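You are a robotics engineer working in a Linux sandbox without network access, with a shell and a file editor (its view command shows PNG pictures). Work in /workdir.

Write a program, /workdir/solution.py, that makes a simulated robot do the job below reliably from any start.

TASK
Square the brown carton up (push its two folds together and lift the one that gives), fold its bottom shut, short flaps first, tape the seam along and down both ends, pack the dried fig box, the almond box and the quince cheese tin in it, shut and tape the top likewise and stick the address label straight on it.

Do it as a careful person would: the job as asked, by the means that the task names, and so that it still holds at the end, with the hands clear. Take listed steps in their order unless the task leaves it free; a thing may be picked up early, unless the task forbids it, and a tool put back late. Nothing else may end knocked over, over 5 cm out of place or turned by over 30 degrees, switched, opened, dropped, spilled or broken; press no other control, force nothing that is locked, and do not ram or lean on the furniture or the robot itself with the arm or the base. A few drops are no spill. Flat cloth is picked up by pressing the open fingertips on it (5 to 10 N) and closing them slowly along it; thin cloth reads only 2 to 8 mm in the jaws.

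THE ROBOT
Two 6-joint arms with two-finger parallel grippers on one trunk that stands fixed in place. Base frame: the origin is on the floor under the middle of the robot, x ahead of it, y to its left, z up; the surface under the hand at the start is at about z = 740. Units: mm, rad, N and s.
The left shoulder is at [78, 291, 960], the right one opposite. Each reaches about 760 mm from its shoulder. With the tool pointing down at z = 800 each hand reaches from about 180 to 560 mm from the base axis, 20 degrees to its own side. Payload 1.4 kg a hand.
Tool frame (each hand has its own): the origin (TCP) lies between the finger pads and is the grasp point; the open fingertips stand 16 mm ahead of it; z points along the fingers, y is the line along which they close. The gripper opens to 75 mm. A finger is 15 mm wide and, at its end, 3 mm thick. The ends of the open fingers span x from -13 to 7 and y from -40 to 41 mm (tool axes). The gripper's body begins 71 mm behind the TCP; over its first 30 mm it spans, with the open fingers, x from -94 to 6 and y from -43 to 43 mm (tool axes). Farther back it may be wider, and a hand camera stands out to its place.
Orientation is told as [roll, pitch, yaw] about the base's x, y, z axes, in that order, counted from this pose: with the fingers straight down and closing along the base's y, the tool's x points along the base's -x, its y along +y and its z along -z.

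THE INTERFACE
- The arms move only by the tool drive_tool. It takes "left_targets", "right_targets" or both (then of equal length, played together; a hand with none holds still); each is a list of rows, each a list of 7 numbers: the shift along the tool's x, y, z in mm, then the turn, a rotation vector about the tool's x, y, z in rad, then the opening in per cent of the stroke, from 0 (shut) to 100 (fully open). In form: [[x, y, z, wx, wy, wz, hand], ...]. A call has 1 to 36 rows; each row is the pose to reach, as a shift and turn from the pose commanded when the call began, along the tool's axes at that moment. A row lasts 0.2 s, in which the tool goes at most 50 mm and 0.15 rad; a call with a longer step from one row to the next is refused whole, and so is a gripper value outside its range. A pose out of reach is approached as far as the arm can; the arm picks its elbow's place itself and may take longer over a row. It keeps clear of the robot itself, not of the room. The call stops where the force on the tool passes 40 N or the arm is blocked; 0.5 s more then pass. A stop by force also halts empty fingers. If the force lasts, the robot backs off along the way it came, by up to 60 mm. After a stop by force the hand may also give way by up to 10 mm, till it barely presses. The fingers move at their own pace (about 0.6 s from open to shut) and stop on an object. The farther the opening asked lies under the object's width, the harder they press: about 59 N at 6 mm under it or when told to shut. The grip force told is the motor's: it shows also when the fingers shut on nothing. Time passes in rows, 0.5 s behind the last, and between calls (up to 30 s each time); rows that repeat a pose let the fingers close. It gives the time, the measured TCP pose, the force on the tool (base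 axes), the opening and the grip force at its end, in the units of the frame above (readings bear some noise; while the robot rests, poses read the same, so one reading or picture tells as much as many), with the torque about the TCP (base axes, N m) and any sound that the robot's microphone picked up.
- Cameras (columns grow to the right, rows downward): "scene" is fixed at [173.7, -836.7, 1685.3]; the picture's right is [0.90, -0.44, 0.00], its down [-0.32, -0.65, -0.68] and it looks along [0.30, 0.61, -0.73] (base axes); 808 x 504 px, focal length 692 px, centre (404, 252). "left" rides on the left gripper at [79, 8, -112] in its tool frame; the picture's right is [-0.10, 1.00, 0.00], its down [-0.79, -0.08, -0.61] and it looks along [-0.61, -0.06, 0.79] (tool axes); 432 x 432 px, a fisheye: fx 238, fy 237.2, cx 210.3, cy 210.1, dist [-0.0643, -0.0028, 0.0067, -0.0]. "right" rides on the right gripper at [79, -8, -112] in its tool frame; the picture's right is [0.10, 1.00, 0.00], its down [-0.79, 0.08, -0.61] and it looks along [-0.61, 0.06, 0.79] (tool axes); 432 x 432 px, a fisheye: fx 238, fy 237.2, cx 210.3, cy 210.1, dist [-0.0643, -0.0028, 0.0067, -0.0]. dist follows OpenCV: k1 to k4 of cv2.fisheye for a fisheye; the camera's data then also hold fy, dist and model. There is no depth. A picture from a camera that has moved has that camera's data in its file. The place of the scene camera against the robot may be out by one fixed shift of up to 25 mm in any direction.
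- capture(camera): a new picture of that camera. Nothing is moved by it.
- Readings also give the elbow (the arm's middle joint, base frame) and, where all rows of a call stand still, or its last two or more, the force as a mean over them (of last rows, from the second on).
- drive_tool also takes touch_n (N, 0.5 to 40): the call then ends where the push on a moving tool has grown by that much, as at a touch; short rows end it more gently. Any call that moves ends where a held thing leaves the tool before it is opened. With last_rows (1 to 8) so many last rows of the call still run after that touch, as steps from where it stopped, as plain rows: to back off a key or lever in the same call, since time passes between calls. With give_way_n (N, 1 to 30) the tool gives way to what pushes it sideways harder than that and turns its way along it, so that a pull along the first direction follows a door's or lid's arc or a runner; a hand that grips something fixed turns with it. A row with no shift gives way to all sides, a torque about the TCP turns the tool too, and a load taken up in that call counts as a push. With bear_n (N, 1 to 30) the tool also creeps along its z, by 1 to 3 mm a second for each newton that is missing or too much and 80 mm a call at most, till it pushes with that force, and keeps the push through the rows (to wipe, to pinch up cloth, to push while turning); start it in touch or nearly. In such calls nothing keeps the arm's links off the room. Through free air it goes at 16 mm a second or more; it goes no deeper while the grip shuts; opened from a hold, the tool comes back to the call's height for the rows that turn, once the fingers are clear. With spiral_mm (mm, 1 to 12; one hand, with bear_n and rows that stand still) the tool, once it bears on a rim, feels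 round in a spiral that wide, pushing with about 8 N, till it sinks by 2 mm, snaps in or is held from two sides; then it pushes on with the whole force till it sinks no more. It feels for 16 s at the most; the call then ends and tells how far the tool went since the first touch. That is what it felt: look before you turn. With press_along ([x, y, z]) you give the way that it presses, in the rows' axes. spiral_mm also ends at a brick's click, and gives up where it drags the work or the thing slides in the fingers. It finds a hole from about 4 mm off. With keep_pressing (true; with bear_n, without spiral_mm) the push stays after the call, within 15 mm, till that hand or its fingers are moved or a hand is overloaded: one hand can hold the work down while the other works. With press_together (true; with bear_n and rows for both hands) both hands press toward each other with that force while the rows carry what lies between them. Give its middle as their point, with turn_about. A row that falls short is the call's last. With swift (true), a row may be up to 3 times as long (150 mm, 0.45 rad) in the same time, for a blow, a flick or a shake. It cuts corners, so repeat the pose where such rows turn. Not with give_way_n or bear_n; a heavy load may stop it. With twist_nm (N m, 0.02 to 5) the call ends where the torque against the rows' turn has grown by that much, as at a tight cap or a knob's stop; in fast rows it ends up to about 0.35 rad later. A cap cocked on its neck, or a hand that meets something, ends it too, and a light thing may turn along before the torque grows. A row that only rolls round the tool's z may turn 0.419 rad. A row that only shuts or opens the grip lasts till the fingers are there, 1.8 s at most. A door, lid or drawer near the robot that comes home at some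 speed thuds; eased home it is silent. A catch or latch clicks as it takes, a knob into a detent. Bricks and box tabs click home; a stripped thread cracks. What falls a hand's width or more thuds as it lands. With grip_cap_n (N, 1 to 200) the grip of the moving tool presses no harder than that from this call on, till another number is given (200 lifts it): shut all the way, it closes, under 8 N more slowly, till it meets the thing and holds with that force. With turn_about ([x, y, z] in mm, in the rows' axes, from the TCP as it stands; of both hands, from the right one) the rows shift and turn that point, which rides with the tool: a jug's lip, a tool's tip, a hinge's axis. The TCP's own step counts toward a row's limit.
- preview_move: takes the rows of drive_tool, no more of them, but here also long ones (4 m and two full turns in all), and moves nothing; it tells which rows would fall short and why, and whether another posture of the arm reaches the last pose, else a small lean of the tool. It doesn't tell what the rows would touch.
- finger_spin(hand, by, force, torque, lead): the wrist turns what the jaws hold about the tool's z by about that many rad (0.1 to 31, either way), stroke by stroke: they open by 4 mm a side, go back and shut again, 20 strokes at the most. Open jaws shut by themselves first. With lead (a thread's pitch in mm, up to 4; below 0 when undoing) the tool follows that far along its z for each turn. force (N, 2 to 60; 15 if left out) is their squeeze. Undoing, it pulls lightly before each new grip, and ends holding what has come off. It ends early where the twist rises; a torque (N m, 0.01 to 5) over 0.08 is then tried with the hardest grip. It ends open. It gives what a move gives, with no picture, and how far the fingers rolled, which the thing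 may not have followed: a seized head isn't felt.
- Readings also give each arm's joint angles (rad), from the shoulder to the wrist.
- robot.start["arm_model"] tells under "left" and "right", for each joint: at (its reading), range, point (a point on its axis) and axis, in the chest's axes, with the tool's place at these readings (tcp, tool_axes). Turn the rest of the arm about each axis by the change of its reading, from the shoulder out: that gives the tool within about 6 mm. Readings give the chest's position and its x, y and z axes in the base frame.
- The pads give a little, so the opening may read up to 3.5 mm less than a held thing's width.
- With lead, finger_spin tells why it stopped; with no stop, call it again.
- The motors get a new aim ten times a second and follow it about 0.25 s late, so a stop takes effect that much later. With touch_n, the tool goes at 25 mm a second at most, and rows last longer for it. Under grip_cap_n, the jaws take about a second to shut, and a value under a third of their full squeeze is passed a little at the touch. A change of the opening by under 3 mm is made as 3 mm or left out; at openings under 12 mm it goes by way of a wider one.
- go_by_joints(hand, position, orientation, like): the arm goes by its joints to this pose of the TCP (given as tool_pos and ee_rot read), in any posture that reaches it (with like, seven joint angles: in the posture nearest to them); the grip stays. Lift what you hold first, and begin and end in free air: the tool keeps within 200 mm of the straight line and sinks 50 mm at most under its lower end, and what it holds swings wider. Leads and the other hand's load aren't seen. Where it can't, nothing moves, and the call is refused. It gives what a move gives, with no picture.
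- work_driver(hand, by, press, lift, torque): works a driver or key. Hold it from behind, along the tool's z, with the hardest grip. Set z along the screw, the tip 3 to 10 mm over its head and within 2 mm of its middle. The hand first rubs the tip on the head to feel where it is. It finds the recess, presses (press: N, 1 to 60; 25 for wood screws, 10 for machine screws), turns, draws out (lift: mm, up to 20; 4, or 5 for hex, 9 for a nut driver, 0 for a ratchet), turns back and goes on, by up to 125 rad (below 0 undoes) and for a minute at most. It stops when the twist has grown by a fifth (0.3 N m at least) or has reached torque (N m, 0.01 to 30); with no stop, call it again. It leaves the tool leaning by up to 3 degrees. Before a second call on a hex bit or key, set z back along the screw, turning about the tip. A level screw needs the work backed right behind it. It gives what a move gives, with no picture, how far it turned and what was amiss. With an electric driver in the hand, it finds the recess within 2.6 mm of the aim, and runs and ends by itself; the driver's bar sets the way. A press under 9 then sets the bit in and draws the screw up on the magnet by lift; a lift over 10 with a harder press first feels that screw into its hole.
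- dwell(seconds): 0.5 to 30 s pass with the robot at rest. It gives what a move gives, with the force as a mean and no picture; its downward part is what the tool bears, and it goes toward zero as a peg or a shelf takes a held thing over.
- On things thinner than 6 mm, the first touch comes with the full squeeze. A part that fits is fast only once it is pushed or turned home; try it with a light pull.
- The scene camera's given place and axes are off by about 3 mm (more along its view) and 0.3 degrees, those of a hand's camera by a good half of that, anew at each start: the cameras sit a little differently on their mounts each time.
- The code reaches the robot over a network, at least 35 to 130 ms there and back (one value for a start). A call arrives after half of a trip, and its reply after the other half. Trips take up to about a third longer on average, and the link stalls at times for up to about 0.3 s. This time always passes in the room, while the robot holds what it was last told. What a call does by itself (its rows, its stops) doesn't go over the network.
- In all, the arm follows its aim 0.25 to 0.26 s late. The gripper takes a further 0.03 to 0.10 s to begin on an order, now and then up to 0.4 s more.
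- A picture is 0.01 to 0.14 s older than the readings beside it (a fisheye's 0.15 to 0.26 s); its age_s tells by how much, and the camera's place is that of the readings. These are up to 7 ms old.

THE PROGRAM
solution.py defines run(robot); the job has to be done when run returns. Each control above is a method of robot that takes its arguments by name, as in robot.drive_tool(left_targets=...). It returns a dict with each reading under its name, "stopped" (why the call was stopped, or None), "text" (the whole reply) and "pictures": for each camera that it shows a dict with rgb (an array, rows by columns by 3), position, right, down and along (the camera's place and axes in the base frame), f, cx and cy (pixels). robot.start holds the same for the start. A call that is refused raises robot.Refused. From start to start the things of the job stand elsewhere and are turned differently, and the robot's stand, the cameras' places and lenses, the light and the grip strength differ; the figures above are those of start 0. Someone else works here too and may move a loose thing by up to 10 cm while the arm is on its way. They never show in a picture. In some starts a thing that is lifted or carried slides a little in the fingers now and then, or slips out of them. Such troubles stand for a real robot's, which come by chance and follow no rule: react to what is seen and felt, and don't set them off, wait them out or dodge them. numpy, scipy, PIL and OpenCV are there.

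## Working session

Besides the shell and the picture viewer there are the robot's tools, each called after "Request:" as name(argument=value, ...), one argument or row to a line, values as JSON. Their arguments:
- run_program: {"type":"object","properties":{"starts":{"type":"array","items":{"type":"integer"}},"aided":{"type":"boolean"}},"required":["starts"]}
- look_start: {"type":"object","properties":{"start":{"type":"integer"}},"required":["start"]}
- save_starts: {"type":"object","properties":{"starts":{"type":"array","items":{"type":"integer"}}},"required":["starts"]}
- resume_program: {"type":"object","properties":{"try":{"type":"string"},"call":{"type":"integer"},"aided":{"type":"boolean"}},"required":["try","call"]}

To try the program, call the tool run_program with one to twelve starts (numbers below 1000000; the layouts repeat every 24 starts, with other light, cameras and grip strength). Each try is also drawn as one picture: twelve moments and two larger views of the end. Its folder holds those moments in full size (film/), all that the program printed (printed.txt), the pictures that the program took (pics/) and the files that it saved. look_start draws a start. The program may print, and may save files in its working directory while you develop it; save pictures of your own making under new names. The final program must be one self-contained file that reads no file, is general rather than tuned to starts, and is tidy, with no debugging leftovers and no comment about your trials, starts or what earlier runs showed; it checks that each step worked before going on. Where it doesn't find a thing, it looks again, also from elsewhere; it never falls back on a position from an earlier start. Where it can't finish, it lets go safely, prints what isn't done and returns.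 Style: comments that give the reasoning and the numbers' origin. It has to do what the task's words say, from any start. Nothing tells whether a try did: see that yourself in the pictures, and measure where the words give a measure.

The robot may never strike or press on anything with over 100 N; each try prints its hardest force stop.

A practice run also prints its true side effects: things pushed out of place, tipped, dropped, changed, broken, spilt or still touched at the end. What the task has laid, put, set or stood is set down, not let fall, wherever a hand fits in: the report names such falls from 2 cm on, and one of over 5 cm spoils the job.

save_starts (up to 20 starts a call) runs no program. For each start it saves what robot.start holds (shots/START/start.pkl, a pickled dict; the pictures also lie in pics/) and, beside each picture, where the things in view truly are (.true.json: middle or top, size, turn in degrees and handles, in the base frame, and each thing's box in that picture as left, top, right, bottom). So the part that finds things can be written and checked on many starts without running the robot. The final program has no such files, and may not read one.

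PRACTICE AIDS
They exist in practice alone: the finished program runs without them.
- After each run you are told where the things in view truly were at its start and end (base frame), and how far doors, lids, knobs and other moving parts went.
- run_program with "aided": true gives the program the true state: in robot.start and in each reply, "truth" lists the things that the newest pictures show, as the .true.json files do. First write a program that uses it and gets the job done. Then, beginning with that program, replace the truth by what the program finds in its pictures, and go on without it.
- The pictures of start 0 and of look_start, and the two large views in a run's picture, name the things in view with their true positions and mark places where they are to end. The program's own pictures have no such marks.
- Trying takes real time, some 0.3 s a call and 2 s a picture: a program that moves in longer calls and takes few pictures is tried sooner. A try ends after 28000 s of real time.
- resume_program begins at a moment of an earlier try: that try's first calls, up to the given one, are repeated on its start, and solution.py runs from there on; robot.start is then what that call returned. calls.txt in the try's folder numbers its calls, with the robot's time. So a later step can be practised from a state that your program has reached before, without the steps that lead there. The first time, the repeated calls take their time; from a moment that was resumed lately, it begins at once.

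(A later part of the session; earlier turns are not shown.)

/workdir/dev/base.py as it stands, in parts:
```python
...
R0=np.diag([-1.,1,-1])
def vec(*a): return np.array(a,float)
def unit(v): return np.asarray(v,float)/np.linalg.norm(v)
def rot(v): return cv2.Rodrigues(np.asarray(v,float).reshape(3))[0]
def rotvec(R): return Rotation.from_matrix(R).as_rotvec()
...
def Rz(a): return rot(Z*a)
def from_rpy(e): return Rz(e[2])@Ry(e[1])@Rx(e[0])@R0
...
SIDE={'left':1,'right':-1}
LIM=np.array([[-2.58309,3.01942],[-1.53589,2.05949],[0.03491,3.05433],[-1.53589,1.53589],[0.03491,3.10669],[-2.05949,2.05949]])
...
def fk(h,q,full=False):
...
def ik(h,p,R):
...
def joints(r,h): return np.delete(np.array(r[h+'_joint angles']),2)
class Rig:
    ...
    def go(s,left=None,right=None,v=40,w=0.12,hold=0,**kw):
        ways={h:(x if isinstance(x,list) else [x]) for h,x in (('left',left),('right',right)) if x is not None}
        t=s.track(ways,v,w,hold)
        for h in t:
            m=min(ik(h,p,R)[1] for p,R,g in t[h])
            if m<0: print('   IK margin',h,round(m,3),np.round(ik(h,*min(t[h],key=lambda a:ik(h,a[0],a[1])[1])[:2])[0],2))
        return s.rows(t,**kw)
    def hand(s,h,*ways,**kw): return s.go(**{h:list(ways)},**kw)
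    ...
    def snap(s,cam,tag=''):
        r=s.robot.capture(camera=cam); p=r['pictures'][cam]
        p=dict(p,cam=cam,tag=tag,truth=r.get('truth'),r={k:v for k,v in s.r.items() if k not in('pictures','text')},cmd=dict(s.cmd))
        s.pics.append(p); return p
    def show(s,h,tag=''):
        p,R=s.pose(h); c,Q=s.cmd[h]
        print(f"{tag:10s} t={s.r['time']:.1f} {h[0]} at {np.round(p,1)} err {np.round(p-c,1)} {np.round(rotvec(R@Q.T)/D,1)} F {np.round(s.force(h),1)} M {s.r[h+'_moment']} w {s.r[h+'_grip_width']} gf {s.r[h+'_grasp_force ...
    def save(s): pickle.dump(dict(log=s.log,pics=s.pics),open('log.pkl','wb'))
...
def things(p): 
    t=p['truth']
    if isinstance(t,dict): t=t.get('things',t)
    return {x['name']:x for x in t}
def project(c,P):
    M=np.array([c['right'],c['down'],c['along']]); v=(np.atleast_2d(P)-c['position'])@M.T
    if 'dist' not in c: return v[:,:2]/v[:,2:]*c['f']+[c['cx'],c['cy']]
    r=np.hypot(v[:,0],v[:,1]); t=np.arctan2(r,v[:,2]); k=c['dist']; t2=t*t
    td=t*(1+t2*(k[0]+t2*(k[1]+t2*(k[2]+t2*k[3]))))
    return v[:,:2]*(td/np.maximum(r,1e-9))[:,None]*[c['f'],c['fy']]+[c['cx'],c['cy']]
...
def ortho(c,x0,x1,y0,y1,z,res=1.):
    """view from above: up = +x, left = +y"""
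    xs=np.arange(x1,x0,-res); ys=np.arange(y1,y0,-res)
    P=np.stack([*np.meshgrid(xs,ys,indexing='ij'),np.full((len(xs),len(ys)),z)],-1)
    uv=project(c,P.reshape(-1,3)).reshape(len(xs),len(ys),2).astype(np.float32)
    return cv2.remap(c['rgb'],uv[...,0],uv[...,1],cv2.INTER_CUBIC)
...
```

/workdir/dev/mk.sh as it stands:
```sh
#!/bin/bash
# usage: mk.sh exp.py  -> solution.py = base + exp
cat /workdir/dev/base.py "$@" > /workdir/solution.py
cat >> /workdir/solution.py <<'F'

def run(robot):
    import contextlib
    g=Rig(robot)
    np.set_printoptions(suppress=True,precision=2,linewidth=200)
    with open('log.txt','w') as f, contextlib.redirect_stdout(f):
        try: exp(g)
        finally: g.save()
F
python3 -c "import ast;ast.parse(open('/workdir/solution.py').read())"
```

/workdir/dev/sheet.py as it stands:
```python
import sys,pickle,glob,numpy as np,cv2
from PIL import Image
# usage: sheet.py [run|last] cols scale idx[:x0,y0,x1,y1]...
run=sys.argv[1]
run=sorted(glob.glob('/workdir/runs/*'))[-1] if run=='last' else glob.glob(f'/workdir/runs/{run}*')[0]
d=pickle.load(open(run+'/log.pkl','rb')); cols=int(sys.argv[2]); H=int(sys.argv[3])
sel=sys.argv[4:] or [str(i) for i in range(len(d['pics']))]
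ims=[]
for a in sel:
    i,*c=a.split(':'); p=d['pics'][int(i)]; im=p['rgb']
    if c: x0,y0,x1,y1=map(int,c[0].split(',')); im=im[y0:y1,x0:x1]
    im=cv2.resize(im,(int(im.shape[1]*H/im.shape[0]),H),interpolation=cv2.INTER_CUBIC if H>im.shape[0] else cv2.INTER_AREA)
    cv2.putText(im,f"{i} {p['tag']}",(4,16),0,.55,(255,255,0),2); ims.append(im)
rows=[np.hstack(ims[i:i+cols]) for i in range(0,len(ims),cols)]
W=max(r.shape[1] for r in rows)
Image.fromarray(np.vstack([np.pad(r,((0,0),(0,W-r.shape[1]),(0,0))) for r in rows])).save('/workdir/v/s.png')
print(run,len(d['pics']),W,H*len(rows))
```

```bash
cd /workdir; dev/L; python3 dev/sheet.py last 4 330 0 1 2 8 3:150,50,600,450 5:150,50,600,450 7:150,50,600,450 10:150,50,600,450
```

```text
           t=3.0 l at [455.3 207.1 783.8] err [ 3.8 -0.4  9.9] [ 0.5 -1.  -0. ] F [-2.6  0.3  3.3] M [0.16, -0.3, 0.12] w 0.0 gf 40.3
           t=3.0 r at [ 372.  -190.   784.5] err [ 1.  -1.6  2.9] [-0.6 -0.  -0.1] F [-4.8  1.5  3. ] M [-0.05, 0.1, -0.04] w 25.3 gf 0.0
   >> stopped in row 8 (right hand) : the force on the tool changed by as much as was asked; the commanded pose now lies on the row's line, as far along as the tool got
   STOP stopped in row 8 (right hand): the force on the tool changed by as much as was asked; the commanded pose now lies on the row's line, as far along as the tool got
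table      t=5.2 r at [ 372.  -189.5  759.7] err [0. 0. 0.] [0. 0. 0.] F [0.3 0.5 0.3] M [-0.08, -0.02, -0.01] w 25.3 gf 0.1
time: 5.2
left_tool_pos: [454.9, 206.6, 785.0]
left_ee_rot: [-0.513, -0.014, -0.201]
left_wrist_force: [-1.3, -0.2, 0.8]
left_moment: [0.07, -0.09, -0.03]
left_grip_width: 0.0
left_grasp_force: 41.0
left_joint angles: [0.047, 0.934, 0.0, 1.34, 0.939, 1.061, -0.175]
left_elbow: [292.0, 289.1, 1116.9]
   >> stopped in row 5 (left hand) : the force on the tool changed by as much as was asked; the commanded pose now lies on the row's line, as far along as the tool got
   STOP stopped in row 5 (left hand): the force on the tool changed by as much as was asked; the commanded pose now lies on the row's line, as far along as the tool got
table      t=6.9 l at [453.7 206.7 785.7] err [0. 0. 0.] [0. 0. 0.] F [-2.2  0.2  0.8] M [0.0, 0.01, 0.0] w 0.0 gf 40.6
in         t=8.5 l at [455.2 203.  785.1] err [ 3.9  8.1 -0.6] [ 0.3 -0.8  0.4] F [-0.3  2.5  2.5] M [0.1, -0.39, 0.16] w 0.0 gf 40.1
in         t=10.3 r at [ 376.6 -157.6  760.9] err [-2.4 -2.4  1.2] [-0.1  0.1  0.1] F [-2.1 -0.1  1.2] M [0.04, 0.01, 0.03] w 25.3 gf 0.6
           t=10.3 l at [455.3 202.8 785.2] err [ 4.   7.9 -0.5] [ 0.5 -0.8  0.4] F [0.5 1.7 1.5] M [0.06, -0.27, 0.07] w 0.0 gf 40.5
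   in back B=0 back T=0 back wall=178 c=[431.0, 90.0, 742.0]/-102/0 front T=0 left B=0 left T=0 left wall=2 right B=-0 right T=-0 right wall=2
15         t=12.2 r at [ 374.1 -161.3  775.3] err [-5.4  0.2 -6. ] [-0.3  0.8  0.2] F [-0.8  0.4 -2.9] M [-0.04, -0.06, 0.0] w 25.3 gf 0.2
           t=12.2 l at [454.6 199.7 785.4] err [ 3.3  4.8 -0.3] [ 0.5 -0.8 -0. ] F [0.4 0.9 0.8] M [-0.01, 0.02, -0.05] w 0.0 gf 40.5
   15 back B=0 back T=0 back wall=178 c=[431.0, 90.0, 742.0]/-102/0 front T=0 left B=0 left T=0 left wall=2 right B=-0 right T=-0 right wall=2
30         t=14.5 r at [ 379.1 -147.8  811.7] err [-3.4 -0.8 -5.3] [0.1 0.7 0.2] F [ 0.9 -0.9 -3. ] M [0.01, -0.07, 0.06] w 25.3 gf 0.0
           t=14.5 l at [454.5 199.5 785.3] err [ 3.2  4.6 -0.4] [ 0.3 -0.8 -0.1] F [0.3 1.  1.3] M [0.02, 0.02, -0.02] w 0.0 gf 40.4
   30 back B=0 back T=0 back wall=178 c=[431.0, 90.0, 742.0]/-102/0 front T=0 left B=0 left T=0 left wall=2 right B=-0 right T=-0 right wall=2
60         t=18.0 r at [390.7 -95.6 864.8] err [-2.6 -1.7 -6.4] [0.  0.8 0.3] F [-0.8 -1.  -2.9] M [0.09, -0.08, 0.04] w 25.3 gf 0.0
           t=18.0 l at [454.4 199.3 785.2] err [ 3.1  4.4 -0.5] [ 0.3 -0.8 -0.1] F [0.1 0.4 0.8] M [0.03, -0.05, -0.04] w 0.0 gf 40.7
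   60 back B=0 back T=0 back wall=178 c=[431.0, 90.0, 742.0]/-102/0 front B=0 left B=0 left T=0 left wall=2 right B=-0 right T=-0 right wall=2
90         t=21.4 r at [405.5 -23.8 893.7] err [-2.5 -2.4  2.7] [0.2 0.1 0.4] F [-5.4 -2.3  0.3] M [0.03, 0.01, 0.0] w 25.3 gf 0.1
           t=21.4 l at [454.  199.  785.2] err [ 2.7  4.1 -0.5] [ 0.3 -0.8 -0.1] F [0.5 1.  1. ] M [0.02, -0.08, 0.0] w 0.0 gf 40.7
   90 back B=0 back T=0 back wall=178 c=[431.0, 90.0, 742.0]/-102/0 front B=0 left B=0 left T=0 left wall=2 right T=-0 right wall=2
   free back T=0 back wall=178 c=[431.0, 90.0, 742.0]/-102/0 front B=0 front T=0 left B=0 left T=0 left wall=2 right T=-0 right wall=2
   later back T=0 back wall=178 c=[431.0, 90.0, 742.0]/-102/0 front B=0 front T=0 left B=0 left T=0 left wall=2 right T=-0 right wall=2
/workdir/runs/005_start20 11 1484 660
```

View /workdir/v/s.png

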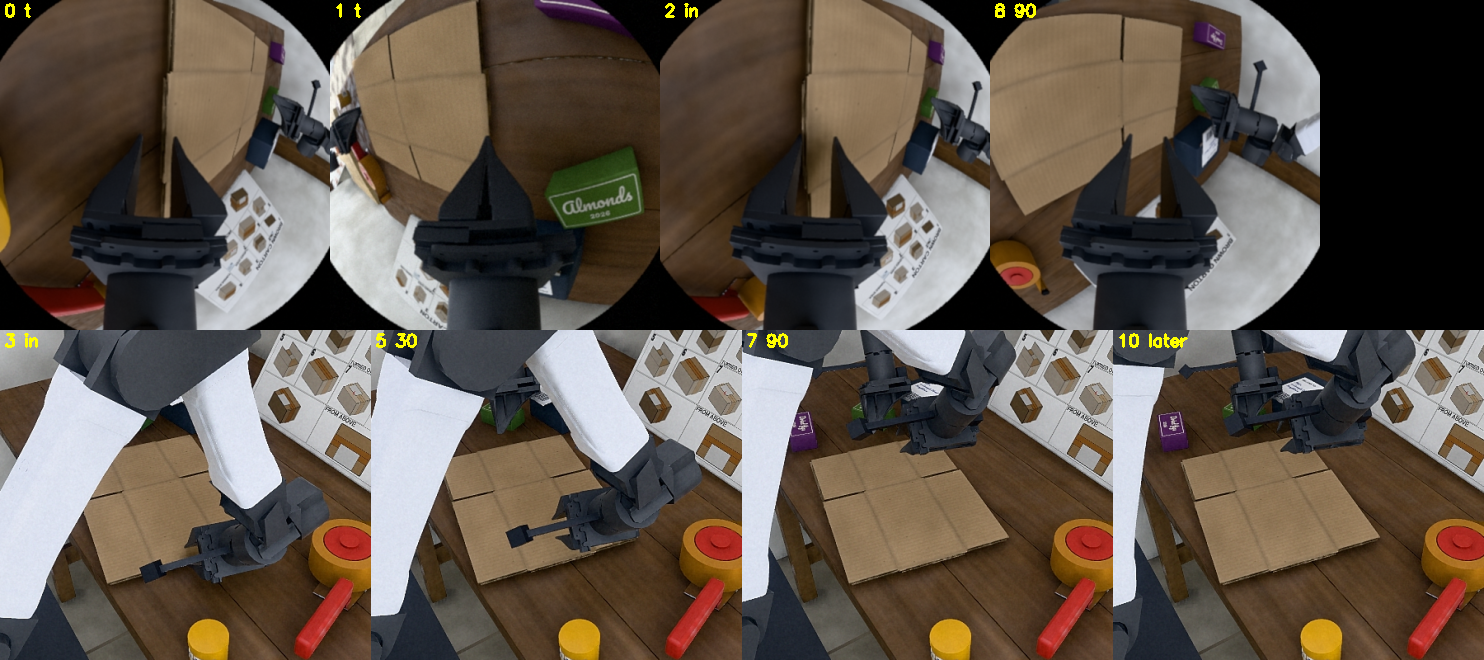

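```bash
cd /workdir; cat > dev/e3.py <<'E'
def exp(g):
    rng=np.random.default_rng(1)
    T={x['name']:x for x in g.robot.start['truth']} if isinstance(g.robot.start['truth'],list) else things(g.robot.start)
    bw=T['brown carton back wall']; lw=T['brown carton left wall']
    c=vec(*bw['pivot'])+unit(vec(*lw['pivot'])-bw['pivot'])*180
    park={h:(vec(250,480*SIDE[h],960),Rz(.7*SIDE[h])@R0) for h in SIDE}
    g.go(**park); g.snap('scene','clear')
    cd=unit(vec(-.3,0,.95))
    for h in SIDE:
        s=SIDE[h]; poses=[]
        while len(poses)<26:
            cam=vec(rng.uniform(200,600),s*rng.uniform(-100,400),rng.uniform(950,1200))
            d=unit(c+rng.normal(0,40,3)*[1,1,0]-cam)
            R=Rotation.align_vectors([d],[cd])[0].as_matrix(); R=rot(d*rng.uniform(-np.pi,np.pi))@R
            p=cam-R@vec(79,8*s,-112)
            q,m=ik(h,p,R)
            P=fk(h,q,True)[2]
            if m>.12 and p[2]>900 and 200<p[0]<600 and P[4][2]>900 and np.linalg.norm(P[3]-P[1])>220: poses.append((q,p,R))
        cur=joints(g.r,h)
        while poses:
            i=int(np.argmin([np.abs(q-cur).max() for q,_,_ in poses])); q,p,R=poses.pop(i)
            n=int(np.abs(q-cur).max()/.07)+1
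            g.hand(h,*[fk(h,cur+(q-cur)*k/n) for k in range(1,n+1)],v=49,w=.149); cur=q
            g.snap(h); g.show(h)
            if len(poses)%3==0: g.snap('scene',h)
        q=ik(h,*park[h])[0]; n=int(np.abs(q-cur).max()/.07)+1
        g.hand(h,*[fk(h,cur+(q-cur)*k/n) for k in range(1,n+1)],v=49,w=.149)
E
dev/mk.sh dev/e3.py
```

```text
(no output)
```

Request:
run_program(
  starts=[6],
  aided=true,
)

```text
start 6: the program ran to its end; ended at 157 s after 127 calls; force stops 0; side effects: none; picture: runs/006_start6/film.png
truly, at the start (base frame, mm): dried fig box middle [353.0, 113.0, 758.0], turned -84.0 degrees; brown carton inside top [440.0, -55.0, 818.0], turned -90.0 degrees; almond box middle [417.0, 288.0, 757.0], turned -80.0 degrees; quince cheese tin middle [385.0, -385.0, 762.0], turned -90.0 degrees; address label middle [595.0, 200.0, 815.0], turned -90.0 degrees; brown carton back bottom flap middle [396.0, -205.0, 751.0], turned to 0.0 degrees (shut 90.0, open 0.0); brown carton right bottom flap middle [400.0, -235.0, 744.0], turned to -0.0 degrees (shut 90.0, open 0.0); brown carton back wall middle [490.0, -205.0, 751.0], turned to 178.0 degrees (shut 90.0, open 0.0); brown carton front bottom flap middle [396.0, -55.0, 742.0], turned to 0.0 degrees (shut 90.0, open 0.0); brown carton right wall middle [490.0, -235.0, 744.0], turned to 2.0 degrees (shut 90.0, open 0.0); brown carton left bottom flap middle [400.0, -25.0, 748.0], turned to 0.0 degrees (shut 90.0, open 0.0); brown carton left wall middle [490.0, -25.0, 748.0], turned to 2.0 degrees (shut 90.0, open 0.0); brown carton back top flap middle [584.0, -205.0, 751.0], turned to 0.0 degrees (shut 90.0, open 0.0); brown carton right top flap middle [580.0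, -235.0, 744.0], turned to -0.0 degrees (shut 90.0, open 0.0); label feeder middle [621.0, 200.0, 777.0], turned -90.0 degrees; brown carton front top flap middle [584.0, -55.0, 742.0], turned to 0.0 degrees (shut 90.0, open 0.0)
truly, at the end (base frame, mm): dried fig box middle [353.0, 113.0, 758.0], turned -84.0 degrees; brown carton inside top [440.0, -55.0, 818.0], turned -90.0 degrees; almond box middle [417.0, 288.0, 757.0], turned -80.0 degrees; quince cheese tin middle [385.0, -385.0, 762.0], turned -90.0 degrees; address label middle [595.0, 200.0, 815.0], turned -90.0 degrees; red tape gun middle [514.0, -466.0, 769.0], turned 10.0 degrees; brown carton right bottom flap middle [400.0, -235.0, 744.0], turned to -0.0 degrees (shut 90.0, open 0.0); brown carton back bottom flap middle [396.0, -205.0, 751.0], turned to 0.0 degrees (shut 90.0, open 0.0); brown carton right wall middle [490.0, -235.0, 744.0], turned to 2.0 degrees (shut 90.0, open 0.0); brown carton back wall middle [490.0, -205.0, 751.0], turned to 178.0 degrees (shut 90.0, open 0.0)
truly, parts that move: brown carton back bottom flap turns from 90 (shut) to 0 (open) degrees: 0 at the start, 0 to 0 on the way, 0 at the end; brown carton right bottom flap turns from 90 (shut) to 0 (open) degrees: -0 at the start, -0 to -0 on the way, -0 at the end; brown carton back wall turns from 90 (shut) to 0 (open) degrees: 178 at the start, 178 to 178 on the way, 178 at the end; brown carton front bottom flap turns from 90 (shut) to 0 (open) degrees: 0 at the start, 0 to 0 on the way, 0 at the end; brown carton right wall turns from 90 (shut) to 0 (open) degrees: 2 at the start, 2 to 2 on the way, 2 at the end; brown carton left bottom flap turns from 90 (shut) to 0 (open) degrees: 0 at the start, 0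 to 0 on the way, 0 at the end; brown carton left wall turns from 90 (shut) to 0 (open) degrees: 2 at the start, 2 to 2 on the way, 2 at the end; brown carton back top flap turns from 90 (shut) to 0 (open) degrees: 0 at the start, 0 to 0 on the way, 0 at the end
```

```bash
cd /workdir; dev/L | grep -v " at " | head; python3 - <<'E'
import pickle,glob
d=pickle.load(open(sorted(glob.glob('/workdir/runs/*'))[-1]+'/log.pkl','rb'))
print([i for i,p in enumerate(d['pics']) if p['cam']=='scene'])
E
```

```text
[0, 3, 7, 11, 15, 19, 23, 27, 31, 35, 38, 42, 46, 50, 54, 58, 62, 66, 70]
```

```bash
cd /workdir; cat > /tmp/t.py <<'E'
import sys; sys.path.insert(0,'/workdir/dev')
from base import *
from PIL import Image
d=pickle.load(open('/workdir/runs/006_start6/log.pkl','rb'))
ims=[]
for p in d['pics']:
    if p['cam']=='scene' and p['tag'] in SIDE:
        h=p['tag']; t=vec(*p['r'][h+'_tool_pos']); R=from_rpy(p['r'][h+'_ee_rot'])
        uv=project(p,t+R@vec(-20,0,-70))[0]; dist=np.linalg.norm(t-p['position'])
        if not(60<uv[0]<750 and 60<uv[1]<450): continue
        k=dist/p['f']/0.8
        M=np.array([[k,0,200-k*uv[0]],[0,k,200-k*uv[1]]]); im=cv2.warpAffine(p['rgb'],M,(400,400),flags=cv2.INTER_CUBIC)
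        im=(255*(im/255)**.5).astype(np.uint8)
        for a,col in zip(np.eye(3),[(255,0,0),(0,255,0),(0,0,255)]):
            e=project(p,[t,t+R@a*30])@M[:,:2].T+M[:,2]
            cv2.line(im,tuple(map(int,e[0])),tuple(map(int,e[1])),col,1)
        ims.append(im)
print(len(ims))
ims=(ims+[ims[0]*0]*8)[:8]
Image.fromarray(np.vstack([np.hstack(ims[i:i+4]) for i in (0,4)])).save('/workdir/v/s.png')
E
python3 /tmp/t.py
```

```text
9
```

View /workdir/v/s.png

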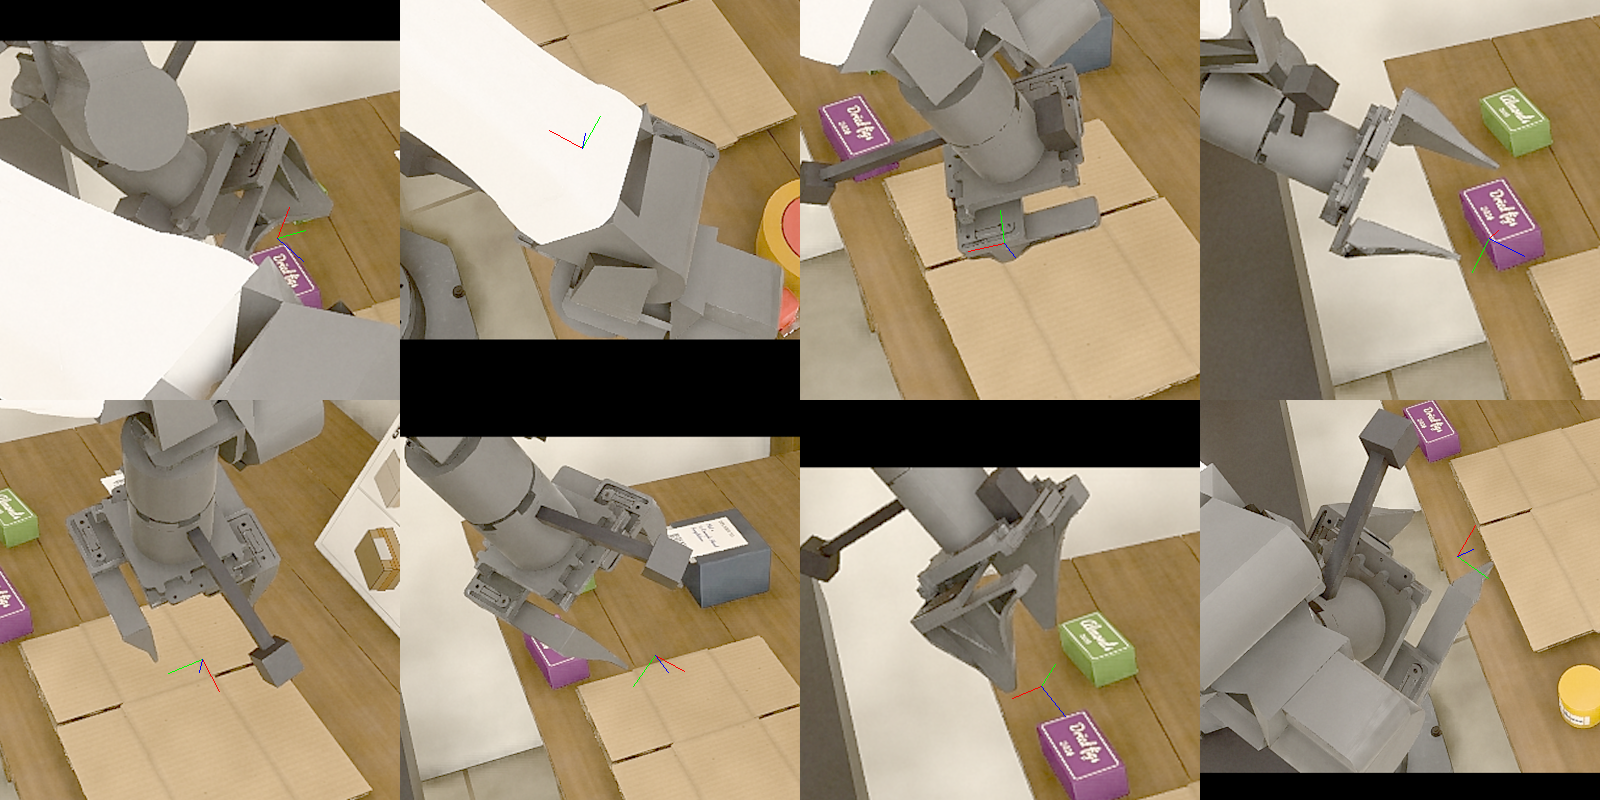

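```bash
cd /workdir; cat > /tmp/t.py <<'E'
import sys; sys.path.insert(0,'/workdir/dev')
from base import *
from PIL import Image
d=pickle.load(open('/workdir/runs/006_start6/log.pkl','rb'))
p=d['pics'][0]
im=ortho(p,330,650,-340,80,751,.33)
for x in range(340,650,20):
    for y in range(-330,80,20): cv2.circle(im,(int((80-y)/.33),int((650-x)/.33)),1,(0,255,255),-1)
Image.fromarray(im).save('/workdir/v/s.png')
E
python3 /tmp/t.py
```

```text
(no output)
```

View /workdir/v/s.png

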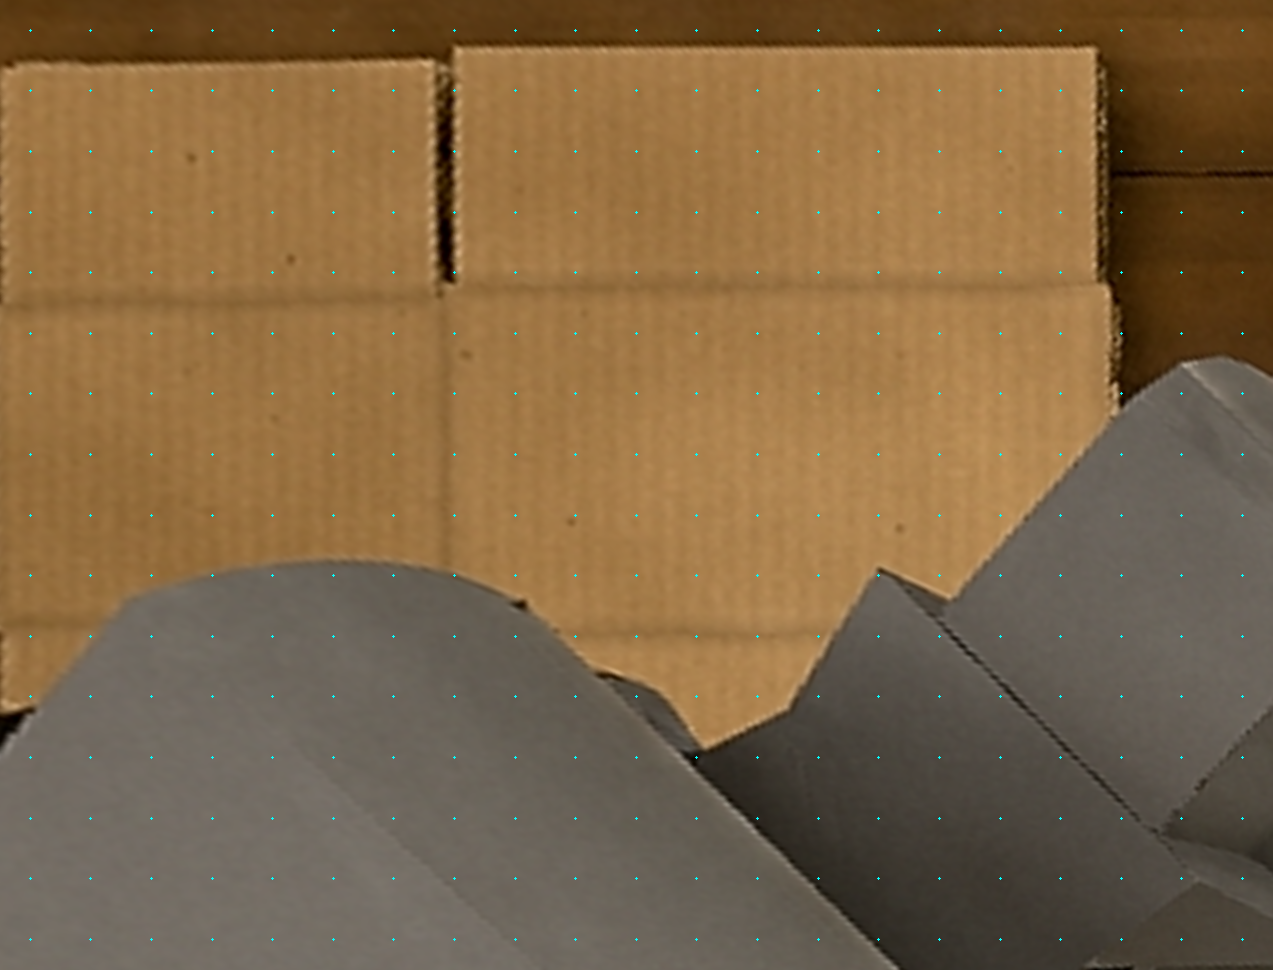

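```bash
cd /workdir; cat > dev/calfit.py <<'E'
import sys; sys.path.insert(0,'/workdir/dev')
from base import *
from scipy.optimize import least_squares
from scipy.ndimage import map_coordinates
from PIL import Image
np.set_printoptions(suppress=True,precision=2,linewidth=200)
def moved(c,x):
    Q=rot(x[3:6]); return dict(c,position=c['position']+x[:3],right=Q@c['right'],down=Q@c['down'],along=Q@c['along'])
def outline(a=131,b=127,zl=747.5,zr=752.5,zm=752.5,zm2=751.5):
    segs=[]
    for s in (1,-1):
        segs+=[((s*a,-172,zr),(s*a,22,zm),(s,0,0)),((s*b,38,zm2),(s*b,170,zl),(s,0,0)),
               ((s*62,-177,zr),(s*126,-177,zr),(0,-1,0)),((s*62,27,zm),(s*126,27,zm),(0,1,0)),((s*62,33,zm2),(s*122,33,zm2),(0,-1,0)),((s*62,177,zl),(s*122,177,zl),(0,1,0))]
    segs+=[((-48,-180,zr),(48,-180,zr),(0,-1,0)),((-48,180,zl),(48,180,zl),(0,1,0))]
    P=[];T=[];N=[];I=[]
    for i,(p,q,n) in enumerate(segs):
        p,q=vec(*p),vec(*q); k=int(np.linalg.norm(q-p)/6)
        for t in np.linspace(0,1,k): P.append(p+(q-p)*t); T.append(unit(q-p)); N.append(n); I.append(i)
    return np.array(P),np.array(T),np.array(N,float),np.array(I)
def fit(c,A,o,dbg=None):
    P,T,N,I=outline(); P=P@A.T+o; T=T@A.T; N=N@A.T
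    im=c['rgb'].astype(np.float32); L=np.log(im.sum(2)+20)
    sat=(im[...,0]-im[...,2])/(im.sum(2)+10)
    x=np.zeros(6); slot=np.isin(I,[3,4,9,10])
    for rng in (26,16,8,4,2.5,2.5):
        cc=moved(c,x); uv=project(cc,P); t=project(cc,P+T)-uv; t/=np.linalg.norm(t,axis=1)[:,None]
        n=np.c_[-t[:,1],t[:,0]]; n*=np.sign(((project(cc,P+N)-uv)*n).sum(1))[:,None]
        s=np.arange(-rng-2,rng+2.01,.25); S=uv[:,None]+s[None,:,None]*n[:,None]
        f=lambda M:np.mean([map_coordinates(M,[S[...,1]+k*t[:,1:2],S[...,0]+k*t[:,0:1]],order=1,mode='nearest') for k in(-1,0,1)],0)
        l=f(im.sum(2)); sa=f(sat); k=8 if rng>5 else 3
        G=(l[:,:-2*k]-l[:,2*k:])/np.median(l[:,:k])*((sa[:,:-2*k]>.08)&(sa[:,2*k:]>.05))
        j=G.argmax(1); ok=(G.max(1)>.12)&(j>0)&(j<G.shape[1]-1)&(uv.min(1)>3)&(uv[:,0]<im.shape[1]-4)&(uv[:,1]<im.shape[0]-4)
        if 'dist' in c: ok&=np.hypot(uv[:,0]-c['cx'],uv[:,1]-c['cy'])<225
        if rng>5: ok&=~slot
        tgt=uv+s[j+k][:,None]*n
        res=lambda x:((project(moved(c,x),P[ok])-tgt[ok])*n[ok]).sum(1)
        r=least_squares(lambda x:np.r_[res(x),x[:3]/15*rng/4,x[3:]/.08*rng/4],x,loss='cauchy',f_scale=rng/5,x_scale=[1,1,1,.003,.003,.003]); x=r.x
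    e=res(x)
    if dbg is not None:
        v=cv2.resize(c['rgb'],None,fx=2,fy=2)
        for p,k in zip(project(moved(c,x),P),ok): cv2.circle(v,(int(p[0]*2+1),int(p[1]*2+1)),1,(0,255,0) if k else (255,0,0),-1)
        dbg.append(v)
    good=np.abs(e)<1
    return x,dict(P=P[ok][good],tgt=tgt[ok][good],n=n[ok][good],I=I[ok][good],e=e[good],N=N[ok][good])
if __name__=='__main__':
    run=sys.argv[1]
    d=pickle.load(open(f'/workdir/runs/{run}/log.pkl','rb')); out=[]; dbg=[]
    T={}
    for p in d['pics']: T.update(things(p))
    bw=T['brown carton back wall']; lw=T['brown carton left wall']; u=unit(vec(*lw['pivot'])-bw['pivot']); o=vec(*bw['pivot'])+u*180; o[2]=0
    A=Rz(np.arctan2(u[1],u[0])-np.pi/2)
    for p in d['pics']:
        if p['cam']=='scene': continue
        h=p['cam']; x,m=fit(p,A,o,dbg); t=vec(*p['r'][h+'_tool_pos']); R=from_rpy(p['r'][h+'_ee_rot'])
        dt=rot(x[3:])@(t-p['position'])+p['position']+x[:3]-t
        print(h[0],len(m['e']),'%.2f'%m['e'].std(),'tcp',dt.round(1),'rot',(x[3:]/D).round(1),'tool',(R.T@x[3:]/D).round(1),'q',joints(p['r'],h).round(1))
        out.append(dict(p=p,x=x,m=m))
    pickle.dump(out,open(f'/workdir/runs/{run}/fit.pkl','wb'))
    Image.fromarray(np.hstack([dbg[0],dbg[30]])).save('/workdir/v/s.png')
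E
python3 dev/calfit.py 006_start6
```

```text
l 215 0.24 tcp [ 5.2  4.9 -7.5] rot [ 1.6  2.4 -0.3] tool [-2.4  1.  -1.4] q [0.1 0.4 1.7 0.7 0.8 0.7]
l 212 0.19 tcp [ 5.5 -0.2 -9.2] rot [ 0.3  2.6 -1. ] tool [-2.4  0.3 -1.3] q [-0.3  0.1  1.8  1.2  0.6  1.1]
l 208 0.21 tcp [ 7.1  1.5 -6.6] rot [ 0.5  2.4 -0.7] tool [-1.8  0.6 -1.6] q [-0.2  0.5  1.6  1.3  0.6  0.7]
l 194 0.23 tcp [ 5.7  9.4 -8.4] rot [ 1.9  2.2 -0.6] tool [-2.8  0.4 -1.1] q [0.4 0.7 1.1 1.1 0.9 1.1]
l 210 0.18 tcp [ 5.  10.5 -9.8] rot [ 2.2  2.3 -0.4] tool [-3.   0.8 -0.8] q [0.4 0.7 0.8 1.3 1.1 1. ]
l 197 0.23 tcp [ 6.7 12.  -7.4] rot [ 3.   1.6 -0.2] tool [-2.3  2.5 -0.4] q [0.7 0.8 1.  0.9 1.2 0.4]
l 213 0.20 tcp [ 7.9 14.8 -8.4] rot [ 3.7  1.  -0.4] tool [-3.3  1.5  1.3] q [0.9 0.4 1.4 0.8 1.6 0.8]
l 220 0.23 tcp [ 4.5  9.8 -7.7] rot [ 2.9  1.5 -0.5] tool [-1.6  2.9  0.5] q [0.6 0.2 1.6 0.8 1.4 0.2]
l 199 0.26 tcp [ 3.7  5.8 -5. ] rot [ 2.2  1.8 -0.6] tool [-0.9  2.7 -0.5] q [ 0.4  0.5  1.5  0.9  1.1 -0.1]
l 220 0.24 tcp [ 6.9 11.8 -8.9] rot [ 3.1  1.2 -0.3] tool [-0.7  3.1  1. ] q [ 0.8 -0.1  2.1  0.5  1.6 -0.1]
l 202 0.22 tcp [ 6.   6.8 -8.4] rot [ 2.1  1.9 -0.7] tool [0.9 2.8 0.1] q [ 0.4 -0.2  1.8  1.   1.2 -0.5]
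l 193 0.21 tcp [  4.9   7.6 -10.2] rot [ 2.1  2.1 -0.2] tool [ 2.   2.1 -0. ] q [ 0.5 -0.1  2.   0.5  1.3 -1. ]
l 193 0.28 tcp [  4.1  11.3 -10. ] rot [ 2.6  1.8 -0.1] tool [ 2.2  2.2 -0.5] q [ 0.6  0.5  1.6  0.4  1.2 -1.1]
l 217 0.28 tcp [ 0.5  5.3 -7.9] rot [ 2.   1.9 -0.4] tool [ 2.4  1.  -0.7] q [ 0.4  0.6  1.3  0.9  1.  -1.5]
l 216 0.23 tcp [  1.3   4.1 -12.2] rot [ 1.3  2.2 -0.9] tool [2.7 0.4 0.1] q [ 0.4  0.4  1.1  1.3  1.3 -1.4]
l 203 0.25 tcp [ 3.7  0.6 -5.2] rot [ 1.1  2.2 -1. ] tool [ 1.8  1.8 -0.6] q [ 0.1  0.5  1.2  1.3  0.9 -1.1]
l 213 0.28 tcp [ 3.9  7.2 -6.5] rot [ 1.8  2.  -0.5] tool [ 1.6  2.  -0.8] q [ 0.4  0.7  1.1  1.1  1.  -1. ]
l 199 0.19 tcp [11.2 12.6 -7.3] rot [ 2.9  1.3 -0.7] tool [2.8 1.3 1. ] q [ 1.  -0.   1.4  1.2  1.6 -1.2]
l 217 0.33 tcp [13.1 11.5 -7. ] rot [ 2.4  2.1 -1.6] tool [2.6 1.7 1.8] q [ 0.8  0.4  1.   1.4  1.7 -0.8]
l 212 0.21 tcp [11.6  9.  -1.9] rot [ 3.9  0.8 -0.7] tool [2.7 1.6 2.6] q [ 1.2  0.7  0.9  1.2  2.1 -1.1]
l 196 0.21 tcp [12.   6.4 -1.6] rot [ 4.2  0.2 -0.6] tool [2.  1.  3.6] q [ 1.4  0.4  1.5  1.   2.4 -1.3]
l 214 0.23 tcp [ 9.3  8.6 -4.5] rot [ 4.1  0.3 -0.9] tool [1.6 1.4 3.6] q [ 1.3  0.3  1.8  0.4  2.3 -1. ]
l 200 0.20 tcp [  6.8   6.2 -11.6] rot [ 2.1  2.  -0.6] tool [2.9 0.4 0.4] q [ 0.5 -0.7  2.1  1.   1.3 -1.5]
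l 218 0.21 tcp [ 6.5  0.3 -8.8] rot [ 1.   2.2 -0.5] tool [-2.   0.1 -1.4] q [-0.1  0.   2.4  0.4  0.5  1. ]
l 219 0.22 tcp [  6.3  -0.1 -10.2] rot [ 0.8  2.5 -0.3] tool [-2.1 -0.5 -1.5] q [-0.2 -0.2  2.4  0.4  0.6  1.4]
l 198 0.23 tcp [  6.8   3.5 -12.3] rot [ 1.2  2.2 -0.2] tool [-1.7 -1.1 -1.5] q [ 0.  -0.1  2.3  0.5  0.6  1.7]
r 210 0.27 tcp [-4.9 -9.2 -3.5] rot [-3.  -1.8 -0.6] tool [ 0.1 -3.  -1.8] q [-0.6  0.1  2.2  0.9  0.8  0.5]
r 202 0.29 tcp [-6.8 -4.7 -8.5] rot [-3.3 -1.6  0.3] tool [ 1.4 -2.2 -2.6] q [-0.6  0.4  1.9  1.1  0.6  0.1]
r 192 0.21 tcp [-3.3 -6.3 -7. ] rot [-2.6 -2.7 -0.6] tool [-1.  -3.2 -1.9] q [-0.4  0.5  1.4  1.3  0.8  0.7]
r 191 0.21 tcp [ 1.4 -0.1  0.6] rot [-0.5 -3.4 -1.3] tool [-0.8 -3.6 -0.4] q [0.1 0.4 1.3 1.3 1.1 0.5]
r 200 0.20 tcp [2.  1.  8.4] rot [ 0.1 -4.  -1.5] tool [-1.1 -4.1  0.6] q [0.2 0.2 2.  0.6 1.4 0.5]
r 206 0.20 tcp [-3.5  9.4 10.7] rot [ 3.2 -3.7 -1.1] tool [ 0.3 -3.9  3.1] q [ 0.7 -0.1  2.1  0.7  2.   0. ]
r 205 0.21 tcp [-10.   13.8  -0.7] rot [ 4.5 -3.4 -0.6] tool [ 2.5 -2.4  4.5] q [ 1.1  0.4  1.7  1.2  2.4 -0.5]
r 208 0.20 tcp [-13.4  11.2   1.2] rot [ 5.  -3.1 -0.5] tool [ 2.7 -1.1  5.1] q [ 1.2  0.4  1.9  1.   2.5 -0.9]
r 218 0.21 tcp [-14.2  10.2   3.4] rot [ 4.8 -2.5 -0.5] tool [ 2.8 -0.5  4.6] q [ 1.3  0.3  2.1  0.7  2.5 -1. ]
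r 178 0.27 tcp [-6.  13.1  5.8] rot [ 2.9 -3.3 -0.4] tool [ 2.2 -3.   2.3] q [ 0.8  0.5  1.5  1.1  2.1 -0.5]
r 190 0.19 tcp [-5.1 12.8  8.8] rot [ 3.7 -2.6 -1.2] tool [ 2.3 -2.8  3. ] q [ 1.   0.1  1.5  1.4  2.  -0.6]
r 203 0.21 tcp [-0.2  7.2 10.1] rot [ 2.2 -3.8 -1. ] tool [ 2.9 -2.9  1.7] q [ 0.5 -0.3  1.6  1.4  1.7 -0.7]
r 202 0.24 tcp [1.4 0.6 5.2] rot [-0.3 -3.6 -1.1] tool [ 3.6 -1.1 -0. ] q [ 0.1 -0.   1.6  1.3  1.3 -1. ]
r 213 0.35 tcp [-2.7  0.   3.5] rot [-0.9 -3.2 -1.7] tool [3.5 1.1 0.2] q [ 0.1  0.4  1.4  1.2  1.2 -1.5]
r 181 0.32 tcp [-1.   1.4  3. ] rot [-0.5 -3.6 -1. ] tool [ 3.7  0.8 -0.4] q [ 0.2  0.6  1.2  1.3  1.2 -1.5]
r 142 0.28 tcp [-0.7  5.5  5.1] rot [ 0.9 -3.5 -1.2] tool [ 3.1 -2.2  0.2] q [ 0.4  0.5  1.5  0.9  1.3 -0.7]
r 203 0.23 tcp [-2.7  5.3 11.4] rot [ 1.3 -3.6 -1.2] tool [3.8 1.1 0.9] q [ 0.3 -0.2  1.9  1.   1.5 -1.7]
r 214 0.19 tcp [-12.6   8.3   8.8] rot [ 4.7 -2.1 -0.7] tool [ 3.3 -0.2  3.9] q [ 1.2 -0.4  2.5  0.8  2.3 -1.3]
r 220 0.21 tcp [-4.4 13.4  9.4] rot [ 3.  -4.  -0.9] tool [-2.1 -3.7  2.7] q [0.8 0.2 1.9 0.7 2.  0.8]
r 214 0.20 tcp [-3.8 14.3  2.8] rot [ 3.1 -4.2 -0.8] tool [-3.9 -1.6  3.2] q [1.  0.5 1.2 1.4 2.1 1.6]
r 188 0.25 tcp [ 1.4 -1.6  1.2] rot [-1.6 -2.9 -1.1] tool [-2.6 -2.3 -0.7] q [-0.   0.4  1.6  1.   1.1  1.3]
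r 192 0.21 tcp [-7.4 -5.3 -6.5] rot [-3.3 -1.4 -0. ] tool [-2.  -1.6 -2.5] q [-0.6 -0.   2.1  1.1  0.6  1.7]
r 205 0.26 tcp [-10.4  -8.2  -7.7] rot [-3.6 -0.7  0. ] tool [-2.4 -1.4 -2.3] q [-0.9 -0.3  2.3  1.3  0.7  1.7]
r 171 0.25 tcp [-1.9 -5.2  1.7] rot [-1.7 -2.7 -1.2] tool [-2.3 -2.1 -1.3] q [-0.2  0.2  2.2  0.5  0.8  1.3]
r 209 0.26 tcp [-3.8 -4.4  0.6] rot [-2.2 -2.3 -0.8] tool [-1.3 -2.3 -2. ] q [-0.4  0.2  2.3  0.4  0.7  1.1]
r 197 0.27 tcp [-6.6 -4.9 -2.4] rot [-2.8 -1.7 -0.5] tool [-1.8 -1.5 -2.3] q [-0.5  0.2  2.4  0.4  0.6  1.6]
```

```bash
cd /workdir; cat > dev/errfit.py <<'E'
import sys; sys.path.insert(0,'/workdir/dev')
from calfit import *
def grav(h,q):
    p,R,P,A=fk(h,q,True)
    ms=[(1.3,(P[1]+P[2])/2,1),(1.0,(P[2]+P[3])/2,2),(.45,(P[3]+P[4])/2,3),(.4,P[4],4),(.7,P[4]+R@vec(0,0,65),5),(.05,p+R@vec(70,0,-112),5)]
    return vec(*[sum(np.cross(c-P[j],-Z*m*9.81)@A[j]/1000 for m,c,k in ms if k>=j) for j in range(6)])
def pose_q(h,r):
    return ik(h,vec(*r[h+'_tool_pos']),from_rpy(r[h+'_ee_rot']))[0]
GROUPS=dict(off=(6,.03),gain=(6,.02),flex=(6,.01),back=(6,.01),dirn=(6,.01),eye=(6,np.r_[2,2,2,.004,.004,.004]),base=(6,np.r_[3,3,3,.01,.01,.01]),sin=(6,.02),cos=(6,.02),link=(3,2))
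def model(h,o,v):
    q=o['q']; dq=np.zeros(6)
    for k,f in (('off',1),('gain',q-LIM.mean(1)),('flex',o['tau']),('back',np.tanh(o['tau']/.1)),('dirn',o['dir']),('sin',np.sin(q)),('cos',np.cos(q))):
        if k in v: dq=dq+v[k]*f
    p0,Q0=fk(h,q); p,R,P,_=fk(h,q+dq,True)
    if 'link' in v: p=p+sum(unit(P[i+2]-P[i+1])*v['link'][i] for i in range(3))
    if 'eye' in v: p=p+R@v['eye'][:3]; R=R@rot(v['eye'][3:])
    if 'base' in v: B=rot(v['base'][3:]); p=B@(p-P[0])+P[0]+v['base'][:3]; R=B@R
    Q=R@Q0.T; c=o['p']
    return np.r_[Q@(c['position']-p0)+p-c['position'],rotvec(Q)]
def load(run,h):
    O=[o for o in pickle.load(open(f'/workdir/runs/{run}/fit.pkl','rb')) if o['p']['cam']==h]
    prev=None
    for o in O:
        o['q']=joints(o['p']['r'],h); o['tau']=grav(h,o['q']); o['dir']=np.sign(o['q']-prev) if prev is not None else np.zeros(6); prev=o['q']
        m=o['m']; f=lambda x:((project(moved(o['p'],x),m['P'])-m['tgt'])*m['n']).sum(1)
        J=np.array([(f(o['x']+e*s)-f(o['x']))/s for e,s in zip(np.eye(6),[.01]*3+[1e-5]*3)]).T
        o['W']=np.linalg.qr(J)[1]/np.sqrt(len(J))
    return O
def solve(h,O,names,show=True):
    sg=np.concatenate([np.ones(GROUPS[k][0])*GROUPS[k][1] for k in names]); cut=np.cumsum([GROUPS[k][0] for k in names])[:-1]
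    un=lambda x:dict(zip(names,np.split(x*sg,cut)))
    r=least_squares(lambda x:np.r_[np.concatenate([o['W']@(model(h,o,un(x))-o['x']) for o in O])/.15,x],np.zeros(len(sg)))
    v=un(r.x); E=np.array([model(h,o,v)-o['x'] for o in O])
    if show: print(h,names,'px %.2f'%(np.sqrt((r.fun[:-len(sg)]**2).sum()/len(O))*.15),'mm',E[:,:3].std(0),'deg',E[:,3:].std(0)/D)
    return v
if __name__=='__main__':
  for h in SIDE:
    O=load(sys.argv[1],h)
    for names in (['off'],['off','eye'],['off','eye','flex'],['off','eye','gain'],['off','eye','base'],['off','eye','dirn'],['off','eye','back'],['off','eye','flex','gain'],['off','eye','flex','dirn'],['off','eye','flex','back','dirn','base','gain','link']):
        v=solve(h,O,names)
    for k in v: print('   ',k,v[k]/D if k not in('eye','base','link') else np.r_[v[k][:3],v[k][3:]/D])
E
python3 dev/errfit.py 006_start6
```

```text
left ['off'] px 1.36 mm [2.7  2.66 2.55] deg [0.33 0.21 0.29]
left ['off', 'eye'] px 0.93 mm [3.27 2.36 2.22] deg [0.25 0.21 0.27]
left ['off', 'eye', 'flex'] px 0.81 mm [2.89 2.77 2.33] deg [0.3  0.25 0.27]
left ['off', 'eye', 'gain'] px 0.72 mm [2.72 3.32 3.43] deg [0.32 0.37 0.31]
left ['off', 'eye', 'base'] px 0.59 mm [2.42 2.38 2.46] deg [0.24 0.33 0.24]
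left ['off', 'eye', 'dirn'] px 0.76 mm [3.13 2.17 2.26] deg [0.25 0.22 0.17]
left ['off', 'eye', 'back'] px 0.90 mm [3.06 2.61 2.26] deg [0.27 0.22 0.3 ]
left ['off', 'eye', 'flex', 'gain'] px 0.71 mm [2.77 2.98 3.32] deg [0.3  0.33 0.31]
left ['off', 'eye', 'flex', 'dirn'] px 0.60 mm [2.93 2.62 2.36] deg [0.29 0.26 0.2 ]
left ['off', 'eye', 'flex', 'back', 'dirn', 'base', 'gain', 'link'] px 0.26 mm [2.21 1.53 1.79] deg [0.19 0.21 0.15]
    off [ 0.17  0.39  0.36  2.48  0.74 -0.87]
    eye [-1.68  0.5  -1.33 -0.2  -0.25  0.01]
    flex [-0.    0.03  0.02  0.36 -0.42  0.02]
    back [-0.   -0.01  0.04  0.03  0.12  0.21]
    dirn [-0.17 -0.06 -0.02 -0.03 -0.05 -0.06]
    base [14.    0.32 -2.38 -0.24 -0.41 -0.02]
    gain [-0.06 -0.12 -0.2  -0.05 -0.4   0.03]
    link [-1.27  0.1  -2.16]
right ['off'] px 3.39 mm [2.36 6.44 3.84] deg [0.41 0.82 0.37]
right ['off', 'eye'] px 1.38 mm [4.61 3.04 2.28] deg [0.51 0.73 0.34]
right ['off', 'eye', 'flex'] px 0.83 mm [2.95 2.39 1.87] deg [0.38 0.39 0.27]
right ['off', 'eye', 'gain'] px 0.78 mm [2.8  1.85 1.94] deg [0.3  0.43 0.32]
right ['off', 'eye', 'base'] px 0.68 mm [1.94 1.26 2.21] deg [0.16 0.36 0.29]
right ['off', 'eye', 'dirn'] px 1.19 mm [4.38 2.53 2.08] deg [0.46 0.67 0.28]
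right ['off', 'eye', 'back'] px 1.22 mm [4.19 2.85 2.69] deg [0.41 0.64 0.29]
right ['off', 'eye', 'flex', 'gain'] px 0.74 mm [2.88 2.59 2.06] deg [0.37 0.45 0.31]
right ['off', 'eye', 'flex', 'dirn'] px 0.76 mm [2.94 2.5  1.84] deg [0.38 0.4  0.19]
right ['off', 'eye', 'flex', 'back', 'dirn', 'base', 'gain', 'link'] px 0.31 mm [1.34 1.05 1.71] deg [0.18 0.22 0.15]
    off [ 0.59 -0.06  0.19 -3.74  1.56  1.48]
    eye [-1.16  0.61 -2.51 -0.17 -0.29  0.02]
    flex [-0.   -0.02  0.02 -0.26  0.1   0.03]
    back [-0.   -0.01  0.02  0.14  0.22  0.29]
    dirn [-0.19 -0.03 -0.04 -0.04 -0.08 -0.13]
    base [-12.94  -0.19   0.39   0.19   0.1    0.07]
    gain [-0.03  0.25 -0.34 -0.37  0.08 -0.02]
    link [-0.   -0.83 -0.14]
```

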